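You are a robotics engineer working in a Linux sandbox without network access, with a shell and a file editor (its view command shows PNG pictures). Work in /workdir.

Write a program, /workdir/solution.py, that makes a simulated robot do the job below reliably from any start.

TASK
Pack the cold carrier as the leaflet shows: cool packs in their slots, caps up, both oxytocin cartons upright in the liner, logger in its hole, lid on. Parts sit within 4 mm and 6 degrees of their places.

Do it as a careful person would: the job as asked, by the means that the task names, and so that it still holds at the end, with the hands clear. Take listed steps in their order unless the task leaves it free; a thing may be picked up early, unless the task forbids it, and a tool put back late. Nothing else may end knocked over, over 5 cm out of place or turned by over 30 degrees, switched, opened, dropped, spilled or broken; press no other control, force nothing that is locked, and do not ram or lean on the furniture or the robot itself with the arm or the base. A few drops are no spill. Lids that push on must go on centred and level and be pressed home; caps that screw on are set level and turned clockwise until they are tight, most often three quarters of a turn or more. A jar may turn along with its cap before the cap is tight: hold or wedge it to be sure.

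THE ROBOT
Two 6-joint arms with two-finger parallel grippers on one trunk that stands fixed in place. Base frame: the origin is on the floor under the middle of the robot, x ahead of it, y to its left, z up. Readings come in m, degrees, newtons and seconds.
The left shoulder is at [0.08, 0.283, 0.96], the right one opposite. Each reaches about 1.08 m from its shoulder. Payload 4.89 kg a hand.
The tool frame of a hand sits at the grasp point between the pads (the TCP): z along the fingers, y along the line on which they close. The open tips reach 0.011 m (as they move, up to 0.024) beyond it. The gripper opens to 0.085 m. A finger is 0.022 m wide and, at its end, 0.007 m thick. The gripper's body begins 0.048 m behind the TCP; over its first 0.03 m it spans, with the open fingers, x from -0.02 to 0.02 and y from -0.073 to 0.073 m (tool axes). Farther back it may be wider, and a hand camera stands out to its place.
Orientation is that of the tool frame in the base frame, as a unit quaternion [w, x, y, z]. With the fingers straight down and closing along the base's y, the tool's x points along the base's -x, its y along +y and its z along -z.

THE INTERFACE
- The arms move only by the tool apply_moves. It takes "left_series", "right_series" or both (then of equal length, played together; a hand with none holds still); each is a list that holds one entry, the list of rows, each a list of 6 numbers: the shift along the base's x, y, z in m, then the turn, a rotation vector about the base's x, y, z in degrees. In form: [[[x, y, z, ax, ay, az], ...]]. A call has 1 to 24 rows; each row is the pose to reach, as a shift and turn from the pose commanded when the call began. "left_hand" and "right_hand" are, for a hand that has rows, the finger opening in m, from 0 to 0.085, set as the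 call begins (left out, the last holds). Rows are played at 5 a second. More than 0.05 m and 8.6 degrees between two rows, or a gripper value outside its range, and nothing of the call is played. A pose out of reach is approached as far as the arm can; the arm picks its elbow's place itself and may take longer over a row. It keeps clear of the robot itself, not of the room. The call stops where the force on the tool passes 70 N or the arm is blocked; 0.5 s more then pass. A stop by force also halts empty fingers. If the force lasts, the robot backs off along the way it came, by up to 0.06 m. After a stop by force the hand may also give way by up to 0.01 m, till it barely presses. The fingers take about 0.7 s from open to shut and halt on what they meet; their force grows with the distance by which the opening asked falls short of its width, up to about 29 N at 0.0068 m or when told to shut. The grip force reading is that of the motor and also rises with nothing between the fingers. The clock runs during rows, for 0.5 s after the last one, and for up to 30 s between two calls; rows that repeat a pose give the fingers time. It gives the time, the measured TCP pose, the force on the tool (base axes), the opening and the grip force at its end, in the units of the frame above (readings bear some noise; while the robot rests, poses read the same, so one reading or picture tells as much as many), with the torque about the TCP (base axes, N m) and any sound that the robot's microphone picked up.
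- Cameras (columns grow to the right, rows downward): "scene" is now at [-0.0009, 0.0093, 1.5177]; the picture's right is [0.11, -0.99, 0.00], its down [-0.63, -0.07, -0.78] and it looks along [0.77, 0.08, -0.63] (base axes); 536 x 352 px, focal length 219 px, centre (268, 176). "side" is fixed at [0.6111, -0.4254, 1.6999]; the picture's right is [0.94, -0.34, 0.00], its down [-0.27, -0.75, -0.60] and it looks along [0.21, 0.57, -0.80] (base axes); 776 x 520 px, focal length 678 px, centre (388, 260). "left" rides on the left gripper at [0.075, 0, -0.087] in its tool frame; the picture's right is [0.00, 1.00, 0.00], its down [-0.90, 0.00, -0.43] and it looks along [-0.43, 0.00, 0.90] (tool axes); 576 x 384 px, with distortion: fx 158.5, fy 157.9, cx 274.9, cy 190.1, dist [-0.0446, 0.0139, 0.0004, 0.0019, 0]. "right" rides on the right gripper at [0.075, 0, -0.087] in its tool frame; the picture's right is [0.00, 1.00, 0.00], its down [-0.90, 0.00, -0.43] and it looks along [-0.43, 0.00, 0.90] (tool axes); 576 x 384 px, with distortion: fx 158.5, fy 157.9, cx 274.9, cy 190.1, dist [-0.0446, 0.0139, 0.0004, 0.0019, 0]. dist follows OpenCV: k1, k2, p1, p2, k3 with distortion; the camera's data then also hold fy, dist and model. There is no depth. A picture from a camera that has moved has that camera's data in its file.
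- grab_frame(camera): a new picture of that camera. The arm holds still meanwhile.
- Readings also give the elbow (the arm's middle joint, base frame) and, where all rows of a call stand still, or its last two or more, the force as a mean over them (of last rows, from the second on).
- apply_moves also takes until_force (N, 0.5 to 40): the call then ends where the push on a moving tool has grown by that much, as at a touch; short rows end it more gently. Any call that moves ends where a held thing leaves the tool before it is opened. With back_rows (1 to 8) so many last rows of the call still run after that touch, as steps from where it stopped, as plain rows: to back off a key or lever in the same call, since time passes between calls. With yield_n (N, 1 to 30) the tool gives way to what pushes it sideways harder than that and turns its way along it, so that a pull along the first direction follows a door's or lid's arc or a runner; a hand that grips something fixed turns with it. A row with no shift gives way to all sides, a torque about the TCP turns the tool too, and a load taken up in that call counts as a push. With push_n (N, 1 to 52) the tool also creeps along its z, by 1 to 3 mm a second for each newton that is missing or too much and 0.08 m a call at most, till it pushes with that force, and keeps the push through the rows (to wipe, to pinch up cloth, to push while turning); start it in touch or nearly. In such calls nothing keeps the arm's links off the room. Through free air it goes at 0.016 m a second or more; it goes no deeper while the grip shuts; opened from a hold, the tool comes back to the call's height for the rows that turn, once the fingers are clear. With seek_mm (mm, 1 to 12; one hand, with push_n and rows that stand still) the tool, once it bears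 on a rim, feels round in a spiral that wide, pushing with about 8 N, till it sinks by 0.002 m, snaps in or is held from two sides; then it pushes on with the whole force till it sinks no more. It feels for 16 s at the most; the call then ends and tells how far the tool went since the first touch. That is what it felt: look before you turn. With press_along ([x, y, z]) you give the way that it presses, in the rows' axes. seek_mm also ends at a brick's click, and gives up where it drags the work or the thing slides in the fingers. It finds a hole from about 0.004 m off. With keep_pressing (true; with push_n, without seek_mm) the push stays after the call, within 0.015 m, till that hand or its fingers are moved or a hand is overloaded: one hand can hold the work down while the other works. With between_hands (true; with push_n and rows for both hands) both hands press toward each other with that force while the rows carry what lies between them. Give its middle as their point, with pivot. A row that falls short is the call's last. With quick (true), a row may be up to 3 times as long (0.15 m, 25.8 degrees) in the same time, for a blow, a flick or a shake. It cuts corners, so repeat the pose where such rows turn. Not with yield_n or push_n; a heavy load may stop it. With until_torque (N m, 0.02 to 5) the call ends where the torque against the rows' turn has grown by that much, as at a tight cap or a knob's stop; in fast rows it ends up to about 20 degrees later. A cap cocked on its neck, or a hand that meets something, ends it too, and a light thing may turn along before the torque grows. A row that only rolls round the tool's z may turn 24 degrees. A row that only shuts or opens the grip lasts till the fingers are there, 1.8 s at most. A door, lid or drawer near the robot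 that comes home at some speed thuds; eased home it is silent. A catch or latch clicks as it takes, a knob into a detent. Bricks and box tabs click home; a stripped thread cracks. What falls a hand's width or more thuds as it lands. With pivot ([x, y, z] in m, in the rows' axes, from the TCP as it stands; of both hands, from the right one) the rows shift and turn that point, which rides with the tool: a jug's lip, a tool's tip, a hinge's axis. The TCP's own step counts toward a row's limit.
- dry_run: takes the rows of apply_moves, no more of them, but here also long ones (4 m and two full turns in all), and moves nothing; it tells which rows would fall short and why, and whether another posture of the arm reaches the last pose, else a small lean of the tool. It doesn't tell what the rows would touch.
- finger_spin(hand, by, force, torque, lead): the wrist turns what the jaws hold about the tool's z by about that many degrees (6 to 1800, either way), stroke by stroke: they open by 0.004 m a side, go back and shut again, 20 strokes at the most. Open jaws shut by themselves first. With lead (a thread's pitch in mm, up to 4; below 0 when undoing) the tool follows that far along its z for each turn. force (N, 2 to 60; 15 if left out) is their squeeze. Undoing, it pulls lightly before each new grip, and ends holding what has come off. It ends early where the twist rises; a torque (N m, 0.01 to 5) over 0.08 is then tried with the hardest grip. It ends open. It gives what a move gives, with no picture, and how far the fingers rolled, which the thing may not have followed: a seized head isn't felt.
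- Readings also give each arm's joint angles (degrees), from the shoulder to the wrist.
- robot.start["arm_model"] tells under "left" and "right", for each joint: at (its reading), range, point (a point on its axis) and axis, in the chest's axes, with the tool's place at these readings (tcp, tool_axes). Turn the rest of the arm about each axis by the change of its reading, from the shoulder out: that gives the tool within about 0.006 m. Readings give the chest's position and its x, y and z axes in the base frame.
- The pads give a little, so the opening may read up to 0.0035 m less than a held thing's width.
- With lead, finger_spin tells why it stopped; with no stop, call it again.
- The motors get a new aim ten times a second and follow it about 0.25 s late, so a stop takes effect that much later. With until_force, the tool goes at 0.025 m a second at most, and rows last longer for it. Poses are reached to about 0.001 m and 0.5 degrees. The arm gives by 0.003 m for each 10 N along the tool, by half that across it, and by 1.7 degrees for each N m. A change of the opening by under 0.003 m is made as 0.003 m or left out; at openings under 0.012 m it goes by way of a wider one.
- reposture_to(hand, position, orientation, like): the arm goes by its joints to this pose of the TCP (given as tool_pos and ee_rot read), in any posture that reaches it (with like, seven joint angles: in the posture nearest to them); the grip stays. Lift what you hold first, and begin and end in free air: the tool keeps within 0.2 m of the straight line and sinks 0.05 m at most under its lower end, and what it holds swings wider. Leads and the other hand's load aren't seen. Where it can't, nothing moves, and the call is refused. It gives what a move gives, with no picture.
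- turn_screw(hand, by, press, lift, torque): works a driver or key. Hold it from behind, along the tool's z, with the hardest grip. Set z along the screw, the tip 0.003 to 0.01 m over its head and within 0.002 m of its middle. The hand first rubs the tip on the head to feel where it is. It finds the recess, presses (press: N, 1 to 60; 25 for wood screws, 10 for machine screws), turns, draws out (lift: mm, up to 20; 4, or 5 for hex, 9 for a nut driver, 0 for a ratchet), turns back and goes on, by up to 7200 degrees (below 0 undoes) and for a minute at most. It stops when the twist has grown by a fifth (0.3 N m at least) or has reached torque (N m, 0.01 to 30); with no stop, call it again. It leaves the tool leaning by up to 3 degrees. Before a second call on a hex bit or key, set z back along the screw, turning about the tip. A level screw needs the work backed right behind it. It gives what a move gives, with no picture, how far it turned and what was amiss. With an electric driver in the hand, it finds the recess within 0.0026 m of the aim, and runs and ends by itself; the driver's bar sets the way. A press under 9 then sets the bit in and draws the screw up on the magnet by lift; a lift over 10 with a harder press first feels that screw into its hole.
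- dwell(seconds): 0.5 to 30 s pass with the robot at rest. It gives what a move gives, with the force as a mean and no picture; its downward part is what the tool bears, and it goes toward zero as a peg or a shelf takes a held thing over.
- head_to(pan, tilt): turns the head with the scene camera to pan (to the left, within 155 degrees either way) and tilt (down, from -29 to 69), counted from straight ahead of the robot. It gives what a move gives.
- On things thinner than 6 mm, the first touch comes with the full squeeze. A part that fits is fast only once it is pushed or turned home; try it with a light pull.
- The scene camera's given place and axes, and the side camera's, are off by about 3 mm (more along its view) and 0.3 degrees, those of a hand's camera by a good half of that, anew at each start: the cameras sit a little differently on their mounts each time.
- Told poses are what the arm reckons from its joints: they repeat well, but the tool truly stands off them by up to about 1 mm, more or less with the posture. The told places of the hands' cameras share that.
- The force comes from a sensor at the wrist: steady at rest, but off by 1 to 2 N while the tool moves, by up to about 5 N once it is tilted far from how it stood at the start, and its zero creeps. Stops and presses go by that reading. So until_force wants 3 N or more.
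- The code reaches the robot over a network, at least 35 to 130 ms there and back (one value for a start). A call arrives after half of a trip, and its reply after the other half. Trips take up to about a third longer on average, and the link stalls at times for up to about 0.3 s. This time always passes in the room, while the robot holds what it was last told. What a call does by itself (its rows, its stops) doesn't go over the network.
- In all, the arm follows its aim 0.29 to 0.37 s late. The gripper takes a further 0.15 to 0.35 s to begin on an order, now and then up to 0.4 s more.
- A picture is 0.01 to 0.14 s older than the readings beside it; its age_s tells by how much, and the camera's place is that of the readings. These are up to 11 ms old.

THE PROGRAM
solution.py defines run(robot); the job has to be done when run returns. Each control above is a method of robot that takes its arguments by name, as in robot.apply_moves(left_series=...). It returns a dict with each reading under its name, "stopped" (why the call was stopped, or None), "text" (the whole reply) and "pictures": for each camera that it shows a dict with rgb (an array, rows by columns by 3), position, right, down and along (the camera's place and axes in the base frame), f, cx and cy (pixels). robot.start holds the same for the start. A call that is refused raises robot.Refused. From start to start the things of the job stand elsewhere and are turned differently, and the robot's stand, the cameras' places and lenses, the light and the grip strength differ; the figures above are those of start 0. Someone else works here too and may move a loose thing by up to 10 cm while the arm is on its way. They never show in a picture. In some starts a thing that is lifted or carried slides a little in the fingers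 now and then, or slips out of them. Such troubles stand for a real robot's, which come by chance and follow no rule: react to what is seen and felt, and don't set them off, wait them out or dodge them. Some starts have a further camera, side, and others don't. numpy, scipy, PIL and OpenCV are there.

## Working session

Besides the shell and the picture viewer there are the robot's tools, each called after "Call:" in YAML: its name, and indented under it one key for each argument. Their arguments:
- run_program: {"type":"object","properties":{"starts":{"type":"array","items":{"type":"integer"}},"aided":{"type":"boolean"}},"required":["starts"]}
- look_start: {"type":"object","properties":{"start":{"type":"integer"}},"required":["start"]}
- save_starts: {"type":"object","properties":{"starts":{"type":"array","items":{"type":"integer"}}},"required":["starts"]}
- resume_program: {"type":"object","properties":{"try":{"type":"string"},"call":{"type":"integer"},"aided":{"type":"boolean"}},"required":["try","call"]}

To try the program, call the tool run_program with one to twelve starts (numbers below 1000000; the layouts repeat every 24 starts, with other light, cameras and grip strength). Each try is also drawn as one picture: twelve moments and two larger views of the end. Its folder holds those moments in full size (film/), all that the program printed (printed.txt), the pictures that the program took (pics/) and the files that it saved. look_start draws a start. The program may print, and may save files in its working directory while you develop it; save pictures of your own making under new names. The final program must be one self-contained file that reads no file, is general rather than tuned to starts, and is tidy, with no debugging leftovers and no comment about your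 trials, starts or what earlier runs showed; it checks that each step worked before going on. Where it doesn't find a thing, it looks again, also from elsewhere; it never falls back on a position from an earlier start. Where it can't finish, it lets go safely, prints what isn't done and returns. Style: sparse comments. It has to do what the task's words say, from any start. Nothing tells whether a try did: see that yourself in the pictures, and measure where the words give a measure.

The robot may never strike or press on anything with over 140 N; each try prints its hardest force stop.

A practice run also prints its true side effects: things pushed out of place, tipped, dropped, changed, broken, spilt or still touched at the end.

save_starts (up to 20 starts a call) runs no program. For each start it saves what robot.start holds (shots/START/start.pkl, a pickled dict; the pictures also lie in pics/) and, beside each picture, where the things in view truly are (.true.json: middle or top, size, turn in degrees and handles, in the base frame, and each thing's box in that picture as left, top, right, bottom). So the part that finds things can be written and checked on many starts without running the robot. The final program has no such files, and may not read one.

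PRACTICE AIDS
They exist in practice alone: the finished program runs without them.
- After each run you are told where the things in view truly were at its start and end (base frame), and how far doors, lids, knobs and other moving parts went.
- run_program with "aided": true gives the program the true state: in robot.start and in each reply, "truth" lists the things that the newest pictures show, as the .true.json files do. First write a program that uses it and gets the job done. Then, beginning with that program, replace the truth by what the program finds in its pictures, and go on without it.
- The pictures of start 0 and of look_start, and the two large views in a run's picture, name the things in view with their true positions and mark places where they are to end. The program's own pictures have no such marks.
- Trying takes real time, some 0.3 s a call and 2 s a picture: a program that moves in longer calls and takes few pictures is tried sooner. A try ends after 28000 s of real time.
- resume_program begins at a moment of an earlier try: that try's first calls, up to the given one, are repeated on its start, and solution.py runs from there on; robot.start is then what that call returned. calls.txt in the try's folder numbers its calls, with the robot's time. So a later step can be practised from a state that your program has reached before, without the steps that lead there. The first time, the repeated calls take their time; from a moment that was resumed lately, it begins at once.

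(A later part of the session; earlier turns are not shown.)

```bash
cd /workdir && ls -la . dev runs && cat dev/p1_geometry.py && cat dev/p3_vision.py
```

```text
.:
total 64
drwxr-xr-x  8 agent agent 4096 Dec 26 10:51 .
drwxr-xr-x 22 root  root  4096 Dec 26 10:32 ..
drwxr-xr-x  2 agent agent 4096 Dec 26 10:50 dev
-rw-r--r--  1 agent agent 2480 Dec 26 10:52 dims.pkl
-rw-r--r--  1 agent agent 2177 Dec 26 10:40 leaf.py
-rw-r--r--  1 agent agent  624 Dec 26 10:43 mont.py
drwxr-xr-x  2 agent agent 4096 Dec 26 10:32 pics
drwxr-xr-x  7 agent agent 4096 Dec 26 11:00 runs
drwxr-xr-x 26 agent agent 4096 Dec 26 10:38 shots
-rw-r--r--  1 agent agent 4618 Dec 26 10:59 solution.py
drwxr-xr-x  3 agent agent 4096 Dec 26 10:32 start0
-rw-r--r--  1 agent agent  675 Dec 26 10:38 summ.py
-rw-r--r--  1 agent agent  321 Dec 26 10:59 t.py
-rw-r--r--  1 agent agent  215 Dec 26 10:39 up.py
drwxr-xr-x  2 agent agent 4096 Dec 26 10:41 view

dev:
total 40
drwxr-xr-x 2 agent agent 4096 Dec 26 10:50 .
drwxr-xr-x 8 agent agent 4096 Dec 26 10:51 ..
-rw-r--r-- 1 agent agent 1999 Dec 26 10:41 base0.py
-rw-r--r-- 1 agent agent 6210 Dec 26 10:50 dims.py
-rw-r--r-- 1 agent agent 5013 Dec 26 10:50 p1_geometry.py
-rw-r--r-- 1 agent agent 7313 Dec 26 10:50 p3_vision.py
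-rw-r--r-- 1 agent agent 1424 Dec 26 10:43 vt.py

runs:
total 28
drwxr-xr-x 7 agent agent 4096 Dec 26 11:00 .
drwxr-xr-x 8 agent agent 4096 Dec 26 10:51 ..
drwxr-xr-x 3 agent agent 4096 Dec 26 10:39 003_start3
drwxr-xr-x 4 agent agent 4096 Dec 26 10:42 004_start0
drwxr-xr-x 4 agent agent 4096 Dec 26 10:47 005_start0
drwxr-xr-x 4 agent agent 4096 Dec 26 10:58 006_start0
drwxr-xr-x 4 agent agent 4096 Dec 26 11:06 007_start0
"""Pack the cold carrier: cool packs, liner, cartons, logger, lid.

Each hand camera is calibrated on the carrier. Parts are found by colour and located by
fitting their outlines; grips are chosen for reach and clearance; each part is measured
again in the fingers, lowered by touch and checked in its seat.
"""
import itertools

import cv2
import numpy as np
from scipy.optimize import least_squares
from scipy.spatial.transform import Rotation

MM = 0.001
X, Y, Z = np.eye(3)
DOWN = np.diag([-1.0, 1.0, -1.0, 1.0])


# ---------------------------------------------------------------- poses

def frame(rot=np.eye(3), pos=(0, 0, 0)):
    t = np.eye(4)
    t[:3, :3], t[:3, 3] = rot, pos
    return t


def shift(x=0.0, y=0.0, z=0.0):
    return frame(pos=(x, y, z))


def turn(axis, degrees):
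    return twist(np.r_[0, 0, 0, np.asarray(axis) * np.radians(degrees)])


def twist(v):
    return frame(cv2.Rodrigues(np.array(v[3:], float))[0], v[:3])


def inv(t):
    return frame(t[:3, :3].T, -t[:3, :3].T @ t[:3, 3])


def place(t, points):
    return points @ t[:3, :3].T + t[:3, 3]


def rotvec(rot):
    return Rotation.from_matrix(rot[:3, :3]).as_rotvec()


def angle(a, b):
    return np.degrees(np.arccos(np.clip(np.dot(a, b), -1, 1)))


def heading(v):
    return np.degrees(np.arctan2(v[1], v[0]))


def unit(v):
    return v / np.maximum(np.linalg.norm(v, axis=-1, keepdims=True), 1e-12)


def raised(t, dz):
    return shift(z=dz) @ t


def at_height(t, z):
    return raised(t, z - t[2, 3])


class Boxes:
    """Oriented boxes, each given as (pose of the middle, half sizes)."""

    def __init__(self, boxes):
        self.rot = np.array([t[:3, :3] for t, _ in boxes]).reshape(-1, 3, 3)
        self.mid = np.array([t[:3, 3] for t, _ in boxes]).reshape(-1, 3)
        self.half = np.array([h for _, h in boxes]).reshape(-1, 3)

    def local(self, points):
        return (points[None] - self.mid[:, None]) @ self.rot

    def distance(self, points):
        if not len(self.mid):
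            return np.ones(len(points))
        d = np.abs(self.local(points)) - self.half[:, None]
        outside = np.sqrt((np.maximum(d, 0) ** 2).sum(2))
        return (outside + np.minimum(d.max(2), 0)).min(0)

    def hide(self, eye, points, slack=1.5 * MM):
        """Which points lie behind a box, seen from eye."""
        if not len(self.mid):
            return np.zeros(len(points), bool)
        rays = points - eye
        start = self.local(eye[None])
        step = unit(rays)[None] @ self.rot
        step = np.where(np.abs(step) < 1e-9, 1e-9, step)
        a = (-self.half[:, None] - start) / step
        b = (self.half[:, None] - start) / step
        enter, leave = np.minimum(a, b).max(2), np.maximum(a, b).min(2)
        return ((enter < leave) & (enter > 0) & (enter < np.linalg.norm(rays, axis=1) - slack)).any(0)


def box(x0, x1, y0, y1, z0, z1):
    """A box from its limits in millimetres."""
    lo, hi = np.array([x0, y0, z0]) * MM, np.array([x1, y1, z1]) * MM
    return frame(pos=(lo + hi) / 2), np.abs(hi - lo) / 2


def post(sx, sy, z0, z1):
    return box(-sx / 2, sx / 2, -sy / 2, sy / 2, z0, z1)


def moved(t, boxes, grow=0.0):
    return [(t @ m, h + grow) for m, h in boxes]


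def skin(block, pitch):
    """Points on the faces of a box, with their normals and the area each stands for."""
    t, half = block
    points, normals, areas = [], [], []
    for k in range(3):
        i, j = (k + 1) % 3, (k + 2) % 3
        ni, nj = (max(1, int(np.ceil(2 * half[a] / pitch))) for a in (i, j))
        for side, u, v in itertools.product((-1, 1), range(ni), range(nj)):
            p = np.zeros(3)
            p[[i, j, k]] = (2 * u + 1) / ni - 1, (2 * v + 1) / nj - 1, side
            points.append(p * half)
            normals.append(side * t[:3, k])
            areas.append(4 * half[i] * half[j] / (ni * nj))
    return place(t, np.array(points)), np.array(normals), np.array(areas)


def shell(block, pitch):
    """Points on the faces, edges and corners of a box."""
    t, half = block
    axes = [np.linspace(-1, 1, int(np.ceil(2 * h / pitch)) + 1) for h in half]
    grid = np.stack(np.meshgrid(*axes), -1).reshape(-1, 3)
    return place(t, grid[np.abs(grid).max(1) > 0.999] * half)


def hull(sx, sy, z0, z1, corner=0.0, edge=0.0, at=(0, 0)):
    """Vertices of a box with rounded upright corners and rounded top and bottom edges (mm)."""
    quarter = np.radians(np.linspace(0, 90, 7 if corner else 1))
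    rings = np.radians(np.linspace(0, 90, 4 if edge else 1))
    points = []
    for a, b, qx, qy in itertools.product(quarter, rings, (-1, 1), (-1, 1)):
        r = corner - edge + edge * np.cos(b)
        x = at[0] + qx * (sx / 2 - corner + r * np.cos(a))
        y = at[1] + qy * (sy / 2 - corner + r * np.sin(a))
        rise = edge * (1 - np.sin(b))
        points += [(x, y, z0 + rise), (x, y, z1 - rise)]
    return np.array(points) * MM


def rod(diameter, z0, z1, edge=0.0, at=(0, 0)):
    return hull(diameter, diameter, z0, z1, diameter / 2, edge, at)


# ---------------------------------------------------------------- seeing

HUES = {"teal": (163, 198, 0.25), "blue": (203, 240, 0.38), "purple": (255, 320, 0.2),
        "yellow": (35, 62, 0.45), "orange": (8, 33, 0.42)}


def ramp(v, lo, hi):
    return np.clip((v - lo) / (hi - lo), 0, 1)


def colour_maps(rgb):
    """White-balanced picture and, for each colour, how surely a pixel shows it."""
    img = rgb.astype(np.float32)
    top, low = img.max(2), img.min(2)
    pale = (top - low < 0.3 * top) & (top < 250)
    pale &= top >= np.percentile(top[pale], 70)
    img /= np.median(img[pale], axis=0)
    hue, sat, val = cv2.split(cv2.cvtColor(cv2.GaussianBlur(img, (0, 0), 0.6), cv2.COLOR_RGB2HSV))
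    maps = {name: ramp(hue, lo - 4, lo + 2) * ramp(hue, hi + 4, hi - 2) * ramp(sat, s - 0.08, s + 0.08)
            * ramp(sat * val, 0.03, 0.07) for name, (lo, hi, s) in HUES.items()}
    plain = 1 - np.minimum(sum(maps.values()), 1)
    maps["dark"] = plain * ramp(val, 0.42, 0.3)
    maps["white"] = plain * ramp(val, 0.3, 0.42)
    return img, maps


def sample(img, uv):
    uv = uv.astype(np.float32)
    return cv2.remap(img, uv[..., 0], uv[..., 1], cv2.INTER_LINEAR, borderMode=cv2.BORDER_REPLICATE)


class View:
    """A picture, its camera's pose and the robot's parts that stand in its way."""

    def __init__(self, pic, mount=np.eye(4)):
        u, _, vt = np.linalg.svd(np.array([pic["right"], pic["down"], pic["along"]], float).T)
        self.told = frame(u @ vt, pic["position"])
        self.pose = self.told @ mount
        self.focal = np.array([pic["f"], pic.get("fy", pic["f"])])
        self.centre = np.array([pic["cx"], pic["cy"]])
        self.dist = np.array(pic.get("dist", np.zeros(5)), float)
        self.img, self.maps = colour_maps(pic["rgb"])
        self.size = np.array(self.img.shape[1::-1])
        self.blind = np.zeros(self.img.shape[:2], np.float32)

    @property
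    def eye(self):
        return self.pose[:3, 3]

    def local(self, points):
        return (points - self.eye) @ self.pose[:3, :3]

    def lens(self, c):
        depth = np.maximum(c[..., 2], 5 * MM)
        x, y = c[..., 0] / depth, c[..., 1] / depth
        k1, k2, p1, p2, k3 = self.dist
        r = x * x + y * y
        bent = (x * k + 2 * p1 * x * y + p2 * (r + 2 * x * x), y * k + p1 * (r + 2 * y * y) + 2 * p2 * x * y)
        return np.stack(bent, -1) * self.focal + self.centre

    def project(self, points):
        return self.lens(self.local(points))

    def rays(self, uv):
        k = np.array([[self.focal[0], 0, self.centre[0]], [0, self.focal[1], self.centre[1]], [0, 0, 1]])
        flat = cv2.undistortPoints(np.array(uv, float).reshape(-1, 1, 2), k, self.dist).reshape(-1, 2)
        return unit(np.c_[flat, np.ones(len(flat))]) @ self.pose[:3, :3].T

    def inside(self, uv, margin=3):
        return ((uv > margin) & (uv < self.size - 1 - margin)).all(-1)

    def cover(self, boxes, grow=0):
        """Mask of the pixels that these boxes cover."""
        mask = np.zeros(self.img.shape[:2], np.uint8)
        for block in boxes:
            c = self.local(shell(block, max(block[1].max() / 2, MM)))
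            c = c[c[:, 2] > 8 * MM]
            if len(c) > 2:
                uv = np.clip(self.lens(c), -3000, 3000)
                cv2.fillConvexPoly(mask, cv2.convexHull(np.round(uv).astype(np.int32)), 1)
        return cv2.dilate(mask, np.ones((2 * grow + 1,) * 2, np.uint8)).astype(np.float32)

    def outline(self, points, spacing):
        """Evenly spaced points on the outline of a convex body, and the outward image normals there."""
        c = self.local(points)
        if c[:, 2].min() < 10 * MM:
            return np.zeros((0, 3)), np.zeros((0, 2))
        ring = cv2.convexHull((c[:, :2] / c[:, 2:]).astype(np.float32), returnPoints=False)[:, 0]
        a, b = points[ring], points[np.roll(ring, -1)]
        side = self.project(b) - self.project(a)
        length = np.linalg.norm(side, axis=1)
        ends = np.cumsum(length)
        s = np.arange(spacing / 2, ends[-1], max(min(spacing, ends[-1] / 24), ends[-1] / 300, 0.5))
        i = np.searchsorted(ends, s)
        near = [np.searchsorted(ends, (s + d) % ends[-1]) for d in (-1.5, 1.5)]
        straight = (unit(side[near[0]]) * unit(side[near[1]])).sum(1) > 0.7
        p = b[i] + (a[i] - b[i]) * ((ends[i] - s) / length[i])[:, None]
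        along = unit(self.project(p + 1e-4 * unit(b[i] - a[i])) - self.project(p))
        return p[straight], np.c_[along[:, 1], -along[:, 0]][straight]

    def edge(self, uv, normal, inner, outer, reach):
        """Distance along each normal to where colour inner gives way, and whether it does."""
        steps = np.arange(-reach - 2, reach + 2.01, 0.5)
        line = uv[:, None] + steps[None, :, None] * normal[:, None]
        own = sample(self.maps[inner], line)
        other = sample(self.maps[outer], line) if outer else 1 - own
        rgb = sample(self.img, line)
        jump = np.linalg.norm(rgb[:, 6:-2] - rgb[:, 2:-6], axis=2)
        fits = np.minimum(own[:, :-8] + own[:, 1:-7], other[:, 8:] + other[:, 7:-1]) / 2
        score = ramp(fits, 0.3, 0.7) * np.sqrt(jump) / (1 + (steps[4:-4] / (reach + 1)) ** 2)
        best = score.argmax(1)
        rows = np.arange(len(uv))
        found = (fits[rows, best] > 0.45) & (jump[rows, best] > 0.04)
        d = steps[4:-4][best]
        window = np.linspace(-2, 2, 9)
        for _ in range(3):
            rgb = sample(self.img, uv[:, None] + (d[:, None] + window)[..., None] * normal[:, None])
            span = rgb[:, 0] - rgb[:, -1]
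            share = ((rgb - rgb[:, -1:]) * span[:, None]).sum(2) / np.maximum((span ** 2).sum(1), 1e-6)[:, None]
            d = d + np.clip((np.clip(share, -0.2, 1.2).sum(1) - 0.5) / 2 - 2, -0.7, 0.7)
        return d, found


class Match:
    """Model points paired with the edges found for them in one view."""

    def __init__(self, view, model, pose, others, reach):
        self.view, self.tried = view, 0
        rows = [np.zeros((0, 8))]
        eye = place(inv(pose), view.eye)
        for n, (points, inner, outer, facing) in enumerate(model.outlines):
            if facing is not None and unit(eye - points[0]) @ facing < 0.15:
                continue
            p, normal = view.outline(place(pose, points), 2.5)
            if not len(p):
                continue
            uv = view.project(p)
            local = place(inv(pose), p)
            keep = view.inside(uv) & (sample(view.blind, uv[None])[0] < 0.5)
            keep &= ~others.hide(view.eye, p) & ~model.cores[n].hide(eye, local)
            if not keep.any():
                continue
            local, uv, normal = local[keep], uv[keep], normal[keep]
            d, found = view.edge(uv, normal, inner, outer, reach)
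            self.tried += len(uv) * (n in model.sure)
            rows.append(np.c_[local, uv + d[:, None] * normal, normal, np.full(len(d), n)][found])
        rows = np.vstack(rows)
        self.points, self.uv, self.normal, self.part = rows[:, :3], rows[:, 3:5], rows[:, 5:7], rows[:, 7]

    def error(self, pose, camera=None):
        camera = self.view.pose if camera is None else camera
        return ((self.view.lens(place(inv(camera) @ pose, self.points)) - self.uv) * self.normal).sum(1)
```

```bash
cd /workdir && cat solution.py && cat runs/007_start0/printed.txt | cut -c1-260 && ls runs/007_start0 runs/007_start0/pics runs/007_start0/film
```

```text
import pickle, time
import numpy as np, cv2
from scipy.spatial.transform import Rotation as Rot
DOWN=np.diag([-1.,1,-1])
def rz(a): return Rot.from_euler('z',a,degrees=True).as_matrix()
def ry(a): return Rot.from_euler('y',a,degrees=True).as_matrix()
def rx(a): return Rot.from_euler('x',a,degrees=True).as_matrix()
def tool(yaw=0,tilt=0): return rz(yaw)@ry(-tilt)@DOWN
class Bot:
    def __init__(s,robot):
        s.robot=robot; s.r=robot.start; s.cmd={h:s.pose(h) for h in('left','right')}; s.log=[]
        s.truth=robot.start.get('truth')
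    def pose(s,h):
        q=s.r[h+'_ee_rot']; return np.array(s.r[h+'_tool_pos']),Rot.from_quat([*q[1:],q[0]]).as_matrix()
    def move(s,h,p=None,R=None,grip=None,step=0.04,hold=0,**kw):
        p0,R0=s.cmd[h]; p=p0 if p is None else np.array(p,float); R=R0 if R is None else R
        rv=Rot.from_matrix(R@R0.T).as_rotvec(degrees=True)
        n=max(1,int(np.ceil(max(np.linalg.norm(p-p0)/step,np.linalg.norm(rv)/8))))
        if n+hold>24:
            s.move(h,(p+p0)/2,Rot.from_rotvec(rv/2,degrees=True).as_matrix()@R0,grip,step,**kw); return s.move(h,p,R,None,step,hold,**kw)
        rows=[[float(v) for v in np.r_[(p-p0),rv]*min(1,(i+1)/n)] for i in range(n+hold)]
        a={h+'_series':[rows]}
        if grip is not None: a[h+'_hand']=grip
        s.r=s.robot.apply_moves(**a,**kw)
        m=s.pose(h)
        s.cmd[h]=m if s.r['stopped'] else (p,R)
        if kw or grip is not None: print(h,s.r['t'],m[0],'F',s.r[h+'_wrist_force'],'w',s.r[h+'_grip_width'],s.r[h+'_grasp_force'],(s.r['stopped'] or '')[:60],s.r.get('heard',''))
        return s.r
    def snap(s,c,tag=''):
        r=s.robot.grab_frame(camera=c); p=dict(r['pictures'][c]); p.update(cam=c,tag=tag,truth=r.get('truth'),poses={h:s.pose(h) for h in('left','right')},width={h:s.r[h+'_grip_width'] for h in('left','right')})
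        s.log.append(p); return r
    def save(s): pickle.dump(s.log,open('log.pkl','wb'))
def run(robot):
    b=Bot(robot)
    OFF={'left':np.array([-0.35,0.78,-0.1])*1e-3,'right':np.array([0.2,-0.5,-0.3])*1e-3}
    C=np.array([.73733,.08517,.85]); RC=rz(-83.92)
    def go(h,p,R=None,**k):
        p=np.array(p)-OFF[h]; return b.move(h,p,R,**k)
    def tr(name):
        r=robot.grab_frame(camera='side'); print('   TRUTH',[(np.round(RC.T@(t['centre']-C)*1e3,1)[:2].tolist(),t['yaw'],t['tilt'],t['foot_top_z']) for t in r['truth'] if t['name'].endswith(name) and np.linalg.norm((t['centre']-C)[:2])<0.1])
    def pp(h,name,xy,z,yaw,tilt,w_open,w_shut,w_rel,slot,yaw2,zs,zrel,zt=1.085,off=0,f=5):
        R=tool(yaw,tilt); xy=np.array(xy)+off*rz(yaw)[:2,0]; go(h,[*xy,zt],R,grip=w_open,hold=2)
        go(h,[*xy,z+0.04]); go(h,[*xy,z],until_force=6,hold=2)
        b.move(h,grip=w_shut,hold=5)
        go(h,[*xy,z+0.03],step=0.015); go(h,[*xy,zt],hold=2)
        t=C+RC@np.array([*slot,0])*1e-3+off*rz(yaw2)[:,0]
        go(h,[t[0],t[1],zt],tool(yaw2,tilt),hold=2); go(h,[t[0],t[1],zs],hold=3); b.snap(h,'above'); tr(name)
        r=go(h,[t[0],t[1],zrel],until_force=f,hold=2); b.snap(h,'in'); tr(name)
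        if name=='lid':
            for f in (10,20):
                r=go(h,[t[0],t[1],zrel-0.005],until_force=f,hold=2); tr(name)
        r=b.move(h,grip=w_rel,hold=5); tr(name)
        go(h,[t[0],t[1],1.05],hold=2); b.snap(h,'after')
    b.move('right',[0.5,-0.4,1.15])
    pp('left','pack',(.70192,.24419),0.950,0,0,0.08,0.055,0.072,(0,47),6.08,1.048,0.966)
    pp('left','pack',(.75392,.24390),0.950,0,15,0.08,0.055,0.072,(0,-47),6.08,1.048,0.968)
    pp('left','pack',(.80590,.24353),0.956,-90,0,0.036,0.01,0.028,(47,0),6.08,1.054,0.972)
    pp('left','pack',(.85801,.24331),0.950,0,15,0.08,0.055,0.072,(-47,0),-83.92,1.048,0.974,1.08)
    b.move('left',[0.55,0.4,1.15],tool(0,0),grip=0.085)
    b.move('right',[0.65,-0.15,1.1])
    pp('right','cup',(.72286,-.0783),0.938,23.3,10,0.082,0.055,0.072,(0,0),6.08,1.066,0.984,off=-0.02)
    pp('right','carton',(.79762,-.1710),0.950,91.7,20,0.075,0.048,0.063,(0,14.7),6.08,1.075,0.988,1.08,off=0.003)
    pp('right','carton',(.8146,-.0856),0.950,2.9,20,0.075,0.048,0.063,(0,-14.7),6.08,1.075,0.988,1.08,off=-0.012)
    b.move('right',[0.5,-0.3,1.15],tool(0,0),grip=0.085)
    b.move('left',[0.75,0.2,1.1],tool(-30,20))
    pp('left','logger',(.91849,.1260),0.944,-38.9,25,0.035,0.005,0.026,(48.56,-48.56),-38.9,1.05,0.985,1.07,off=-0.005)
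    b.move('left',[0.55,0.4,1.15],tool(0,0),grip=0.085)
    b.move('right',[0.7,-0.15,1.1],tool(0,25))
    pp('right','lid',(.93287,-.07113),0.917,-1.8,32,0.085,0.06,0.085,(0,0),6.08,1.045,0.99,1.048)
    b.move('right',[0.6,-0.15,1.1],tool(0,25)); b.snap('right','end')
    b.save()
left 4.0 [0.7026 0.2431 1.0848] F [0.1, 0.7, 0.0] w 0.0804 0.0  
left 8.0 [0.7028 0.243  0.9502] F [-0.1, 0.0, 0.4] w 0.0804 0.1  
left 10.8 [0.7028 0.2429 0.9504] F [0.1, -0.2, 1.3] w 0.064 22.7  
   TRUTH [([1.2, 47.8], -84.0, 0, [0.952, 1.058])]
left 22.0 [0.7847 0.0889 0.9661] F [0.1, -0.2, -0.9] w 0.064 23.5  
   TRUTH [([1.2, 47.8], -84.0, 0, [0.87, 0.976])]
left 24.3 [0.7846 0.0889 0.9661] F [0.1, -0.2, 0.3] w 0.0725 0.0  
   TRUTH [([1.2, 47.8], -83.0, 0, [0.864, 0.97])]
left 28.4 [0.754  0.2429 1.0853] F [-0.8, -0.1, 0.5] w 0.0804 0.0  
left 32.4 [0.7548 0.2428 0.9504] F [-0.9, 0.2, 0.6] w 0.0804 0.1  
left 34.9 [0.7548 0.2428 0.9506] F [-0.5, -0.1, 1.5] w 0.064 22.9  
   TRUTH [([1.2, 47.8], -83.0, 0, [0.864, 0.97]), ([1.2, -46.7], -84.0, 0, [0.952, 1.058])]
left 46.1 [0.6916 0.0792 0.9681] F [-0.7, 0.3, -0.7] w 0.064 24.0  
   TRUTH [([1.2, 47.8], -83.0, 0, [0.864, 0.97]), ([1.3, -45.7], -84.0, 0, [0.872, 0.978])]
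left 48.4 [0.6916 0.0792 0.9681] F [-0.6, 0.4, 0.6] w 0.0725 0.0  
   TRUTH [([1.2, 47.8], -83.0, 0, [0.864, 0.97]), ([1.3, -45.7], -84.0, 0, [0.864, 0.97])]
left 54.0 [0.8065 0.2427 1.0847] F [-0.4, -0.3, -0.1] w 0.0363 0.1  
left 58.1 [0.8067 0.2428 0.9559] F [0.2, -0.3, 1.1] w 0.0363 0.1  
left 60.4 [0.8067 0.2428 0.956 ] F [-0.2, -0.3, 1.2] w 0.0199 25.3  
   TRUTH [([1.2, 47.8], -83.0, 0, [0.864, 0.97]), ([1.3, -45.7], -84.0, 0, [0.864, 0.97]), ([47.5, 0.6], 6.0, 0, [0.952, 1.059])]
left 73.3 [0.7432 0.0375 0.9721] F [0.1, 0.0, -1.0] w 0.0199 25.7  
   TRUTH [([1.2, 47.8], -83.0, 0, [0.864, 0.97]), ([1.3, -45.7], -84.0, 0, [0.864, 0.97]), ([47.6, 1.6], 6.0, 0, [0.87, 0.976])]
left 75.8 [0.7432 0.0376 0.9722] F [0.1, 0.0, 0.2] w 0.0283 0.1  
   TRUTH [([1.2, 47.8], -83.0, 0, [0.864, 0.97]), ([1.3, -45.7], -84.0, 0, [0.864, 0.97]), ([47.6, 1.6], 6.0, 0, [0.864, 0.97])]
left 79.8 [0.8582 0.2429 1.0798] F [-0.8, -0.2, 0.5] w 0.08 0.1  
left 83.9 [0.8585 0.2427 0.9495] F [-0.6, 0.3, 0.7] w 0.08 0.0  
left 86.4 [0.8585 0.2427 0.9496] F [-0.6, 0.1, 0.9] w 0.064 24.2  
   TRUTH [([1.2, 47.8], -83.0, 0, [0.864, 0.97]), ([1.3, -45.7], -84.0, 0, [0.864, 0.97]), ([47.6, 1.6], 6.0, 0, [0.864, 0.97]), ([-45.9, 1.5], -174.0, 0, [0.952, 1.058])]
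left 98.3 [0.7326 0.1305 0.9762] F [0.3, -0.5, -0.5] w 0.064 24.5 stopped in row 4 (left hand): the force on the tool changed  
   TRUTH [([1.1, 46.8], -83.0, 0, [0.864, 0.97]), ([1.3, -45.7], -84.0, 0, [0.864, 0.97]), ([47.6, 1.6], 6.0, 0, [0.864, 0.97]), ([-46.0, 0.5], -174.0, 0, [0.88, 0.987])]
left 100.9 [0.7326 0.1305 0.9763] F [0.3, -1.0, 0.4] w 0.0725 0.1  
   TRUTH [([1.1, 46.8], -83.0, 0, [0.864, 0.97]), ([1.3, -45.7], -84.0, 0, [0.864, 0.97]), ([47.6, 1.6], 6.0, 0, [0.864, 0.97]), ([-46.0, 0.5], -173.0, 0, [0.864, 0.97])]
left 105.5 [0.5498 0.4    1.15  ] F [0.4, -0.2, 0.3] w 0.0853 0.0  
right 109.9 [ 0.7039 -0.0848  1.0857] F [-0.1, -0.8, -0.1] w 0.0823 0.1  
right 113.9 [ 0.7037 -0.0849  0.9383] F [0.3, -0.8, 0.7] w 0.0823 0.1  
right 116.4 [ 0.7036 -0.0849  0.9387] F [0.0, -0.2, 1.6] w 0.0659 28.3  
   TRUTH [([-1.7, 0.9], -84.0, 0, [0.978, 1.064])]
right 125.7 [0.7172 0.0843 1.0322] F [0.0, -1.0, 1.3] w 0.0659 28.8 stopped in row 2 (right hand): the force on the tool changed 
   TRUTH [([-1.7, 0.9], -84.0, 0, [0.944, 1.03])]
right 128.3 [0.7172 0.0842 1.0322] F [0.4, -1.1, 0.6] w 0.0725 0.1  
   TRUTH [([-0.8, 0.8], -84.0, 4, [0.939, 1.03])]
right 133.1 [ 0.7968 -0.1681  1.0808] F [0.0, -0.2, 0.8] w 0.0752 0.0  
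right 137.1 [ 0.7972 -0.1677  0.9502] F [0.0, -0.3, 1.6] w 0.0752 0.1  
right 139.5 [ 0.7972 -0.1678  0.9506] F [-0.3, -0.5, 1.5] w 0.0561 27.3  
   TRUTH [([1.7, 14.6], -84.0, 1, [0.974, 1.075])]
right 148.8 [0.755  0.086  1.0711] F [0.6, -4.3, 1.2] w 0.0561 28.2 stopped in row 1 (right hand): the force on the tool changed 
   TRUTH [([1.7, 14.6], -84.0, 1, [0.97, 1.071])]
right 151.1 [0.7548 0.0871 1.071 ] F [1.0, -1.7, 0.4] w 0.0628 0.6  
   TRUTH [([2.8, 15.5], -82.0, 1, [0.97, 1.071])]
right 154.7 [ 0.8016 -0.0844  1.0805] F [0.7, -0.8, -0.2] w 0.0748 0.1  
right 158.8 [ 0.8019 -0.0845  0.9501] F [0.7, -0.9, 0.4] w 0.0748 0.2  
right 161.3 [ 0.8019 -0.0843  0.9507] F [0.5, -0.2, 3.2] w 0.0561 27.5  
   TRUTH [([-0.4, -14.4], -85.0, 1, [0.975, 1.075])]
right 169.4 [0.7094 0.0833 1.0706] F [0.9, -2.6, 1.4] w 0.0561 27.7 stopped in row 1 (right hand): the force on the tool changed 
   TRUTH [([-0.4, -14.4], -85.0, 1, [0.97, 1.07])]
right 171.7 [0.71   0.0834 1.0708] F [0.5, -1.5, 0.3] w 0.0628 0.4  
   TRUTH [([1.5, -15.6], -82.0, 3, [0.968, 1.071])]
right 176.3 [ 0.5007 -0.2989  1.1497] F [0.0, -0.2, -0.6] w 0.0848 0.1  
left 180.8 [0.9148 0.1278 1.0701] F [-0.5, -0.8, 0.4] w 0.0357 0.0  
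left 184.8 [0.915  0.1279 0.9443] F [-0.4, -0.5, 1.1] w 0.0357 0.0  
left 187.1 [0.915  0.1279 0.9443] F [-0.5, -0.6, 0.8] w 0.0176 29.5  
   TRUTH [([49.4, -47.8], -118.0, 0, [0.96, 1.044])]
left 196.7 [0.6909 0.0341 1.0243] F [-1.0, -0.5, 2.3] w 0.0176 28.8 stopped in row 2 (left hand): the force on the tool changed  
   TRUTH [([49.4, -47.8], -118.0, 0, [0.934, 1.018])]
left 199.2 [0.6909 0.0341 1.0243] F [-0.5, -0.8, 0.7] w 0.0265 0.0  
   TRUTH [([50.2, -49.9], -116.0, 4, [0.933, 1.018])]
left 203.6 [0.5501 0.3996 1.1495] F [-0.3, -0.2, -0.1] w 0.0853 0.0  
right 208.3 [ 0.933  -0.0693  1.048 ] F [1.1, -1.7, 0.1] w 0.0848 0.0  
right 212.3 [ 0.9331 -0.0694  0.9173] F [1.0, -1.8, 0.9] w 0.0848 0.1  
right 214.6 [ 0.9329 -0.0692  0.9179] F [-0.2, -2.1, 2.8] w 0.0699 27.2  
   TRUTH [([0.2, 0.6], -84.0, 0, [0.978, 1.05])]
right 223.6 [0.7379 0.0858 1.03  ] F [1.1, -3.9, 0.6] w 0.0699 27.0 stopped in row 1 (right hand): the force on the tool changed 
   TRUTH [([-0.9, -0.2], -84.0, 0, [0.962, 1.034])]
right 225.1 [0.7382 0.0858 1.0298] F [0.4, -4.2, 1.2] w 0.0699 27.9 stopped in row 1 (right hand): the force on the tool changed 
   TRUTH [([-0.8, 0.8], -84.0, 0, [0.962, 1.034])]
right 226.7 [0.7379 0.0854 1.0287] F [0.7, -5.4, 1.9] w 0.0699 28.3 stopped in row 1 (right hand): the force on the tool changed 
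   TRUTH [([0.2, 0.6], -84.0, 1, [0.96, 1.034])]
right 229.9 [0.7379 0.0851 1.0284] F [0.8, -2.5, -0.1] w 0.0853 0.1  
   TRUTH [([4.1, -0.8], -84.0, 7, [0.944, 1.034])]
runs/007_start0:
calls.txt
film
film.png
log.pkl
pics
printed.txt
solution.py

runs/007_start0/film:
00_0s.png
01_16s.png
02_35s.png
03_46s.png
04_67s.png
05_86s.png
06_106s.png
07_126s.png
08_149s.png
09_168s.png
10_199s.png
11_234s.png

runs/007_start0/pics:
000_left.json
000_left.png
000_right.json
000_right.png
000_scene.json
000_scene.png
000_side.json
000_side.png
013_left.json
013_left.png
014_side.json
014_side.png
017_left.json
017_left.png
018_side.json
018_side.png
020_side.json
020_side.png
022_left.json
022_left.png
034_left.json
034_left.png
035_side.json
035_side.png
038_left.json
038_left.png
039_side.json
039_side.png
041_side.json
041_side.png
043_left.json
043_left.png
055_left.json
055_left.png
056_side.json
056_side.png
059_left.json
059_left.png
060_side.json
060_side.png
062_side.json
062_side.png
064_left.json
064_left.png
076_left.json
076_left.png
077_side.json
077_side.png
080_left.json
080_left.png
081_side.json
081_side.png
083_side.json
083_side.png
085_left.json
085_left.png
099_right.json
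099_right.png
100_side.json
100_side.png
103_right.json
103_right.png
104_side.json
104_side.png
106_side.json
106_side.png
108_right.json
108_right.png
119_right.json
119_right.png
120_side.json
120_side.png
123_right.json
123_right.png
124_side.json
124_side.png
126_side.json
126_side.png
128_right.json
128_right.png
139_right.json
139_right.png
140_side.json
140_side.png
142_right.json
142_right.png
143_side.json
143_side.png
145_side.json
145_side.png
147_right.json
147_right.png
160_left.json
160_left.png
161_side.json
161_side.png
163_left.json
163_left.png
164_side.json
164_side.png
167_side.json
167_side.png
169_left.json
169_left.png
181_right.json
181_right.png
182_side.json
182_side.png
185_right.json
185_right.png
186_side.json
186_side.png
188_side.json
188_side.png
190_side.json
190_side.png
192_side.json
192_side.png
194_right.json
194_right.png
196_right.json
196_right.png
```

```bash
cd /workdir && cat mont.py up.py && python mont.py view/m.png 2 1.5 runs/007_start0/pics/099_right.png runs/007_start0/pics/103_right.png runs/007_start0/pics/160_left.png runs/007_start0/pics/163_left.png && cat shots/0/pics/*side*.true.json | head -c 3000
```

```text
import sys, cv2, numpy as np
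# mont.py out cols scale files...
out,cols,sc=sys.argv[1],int(sys.argv[2]),float(sys.argv[3])
ims=[]
for f in sys.argv[4:]:
    im=cv2.imread(f); im=cv2.resize(im,None,fx=sc,fy=sc,interpolation=cv2.INTER_CUBIC if sc>1 else cv2.INTER_AREA)
    cv2.putText(im,f.split('/')[-1],(4,14),0,0.5,(0,0,255),1); ims.append(im)
h=max(i.shape[0] for i in ims); w=max(i.shape[1] for i in ims)
ims=[cv2.copyMakeBorder(i,0,h-i.shape[0],0,w-i.shape[1],0) for i in ims]
while len(ims)%cols: ims.append(np.zeros_like(ims[0]))
cv2.imwrite(out,np.vstack([np.hstack(ims[i:i+cols]) for i in range(0,len(ims),cols)]))
import sys, cv2
# up.py in out x0 y0 x1 y1 scale
a=sys.argv
im=cv2.imread(a[1]); x0,y0,x1,y1=map(int,a[3:7]); s=float(a[7])
cv2.imwrite(a[2],cv2.resize(im[y0:y1,x0:x1],None,fx=s,fy=s,interpolation=cv2.INTER_CUBIC))
{"time_s": 0.0, "things": [{"name": "cold carrier", "centre": [0.738, 0.085, 0.897], "size": [0.148, 0.148, 0.094], "yaw": -84.0, "tilt": 0, "foot_top_z": [0.85, 0.944], "box": [277, 234, 417, 382]}, {"name": "cool pack", "centre": [0.703, 0.244, 0.907], "size": [0.064, 0.02, 0.106], "yaw": -90.0, "tilt": 0, "foot_top_z": [0.854, 0.96], "box": [277, 190, 305, 257]}, {"name": "cool pack", "centre": [0.755, 0.243, 0.907], "size": [0.064, 0.02, 0.106], "yaw": -90.0, "tilt": 0, "foot_top_z": [0.854, 0.96], "box": [310, 182, 338, 248]}, {"name": "cool pack", "centre": [0.807, 0.243, 0.907], "size": [0.064, 0.02, 0.106], "yaw": -90.0, "tilt": 0, "foot_top_z": [0.854, 0.96], "box": [343, 173, 369, 238]}, {"name": "cool pack", "centre": [0.859, 0.243, 0.907], "size": [0.064, 0.02, 0.106], "yaw": -90.0, "tilt": 0, "foot_top_z": [0.854, 0.96], "box": [376, 165, 401, 230]}, {"name": "liner cup", "centre": [0.723, -0.078, 0.893], "size": [0.066, 0.066, 0.086], "yaw": -67.0, "tilt": 0, "foot_top_z":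 [0.85, 0.936], "box": [338, 363, 413, 458]}, {"name": "purple oxytocin carton", "centre": [0.797, -0.17, 0.9], "size": [0.057, 0.028, 0.1], "yaw": 2.0, "tilt": 0, "foot_top_z": [0.85, 0.95], "box": [431, 420, 490, 488]}, {"name": "purple oxytocin carton", "centre": [0.815, -0.085, 0.9], "size": [0.057, 0.028, 0.1], "yaw": -87.0, "tilt": 0, "foot_top_z": [0.85, 0.95], "box": [424, 350, 468, 429]}, {"name": "temperature logger", "centre": [0.919, 0.125, 0.896], "size": [0.018, 0.018, 0.084], "yaw": -118.0, "tilt": 0, "foot_top_z": [0.854, 0.938], "box": [446, 226, 462, 264]}, {"name": "carrier lid", "centre": [0.932, -0.071, 0.886], "size": [0.148, 0.148, 0.072], "yaw": -92.0, "tilt": 0, "foot_top_z": [0.85, 0.922], "box": [449, 297, 595, 433]}, {"name": "cool pack stand", "centre": [0.781, 0.243, 0.862], "size": [0.08, 0.2, 0.024], "yaw": -90.0, "tilt": 0, "foot_top_z": [0.85, 0.874], "box": [274, 197, 410, 265]}]}
```

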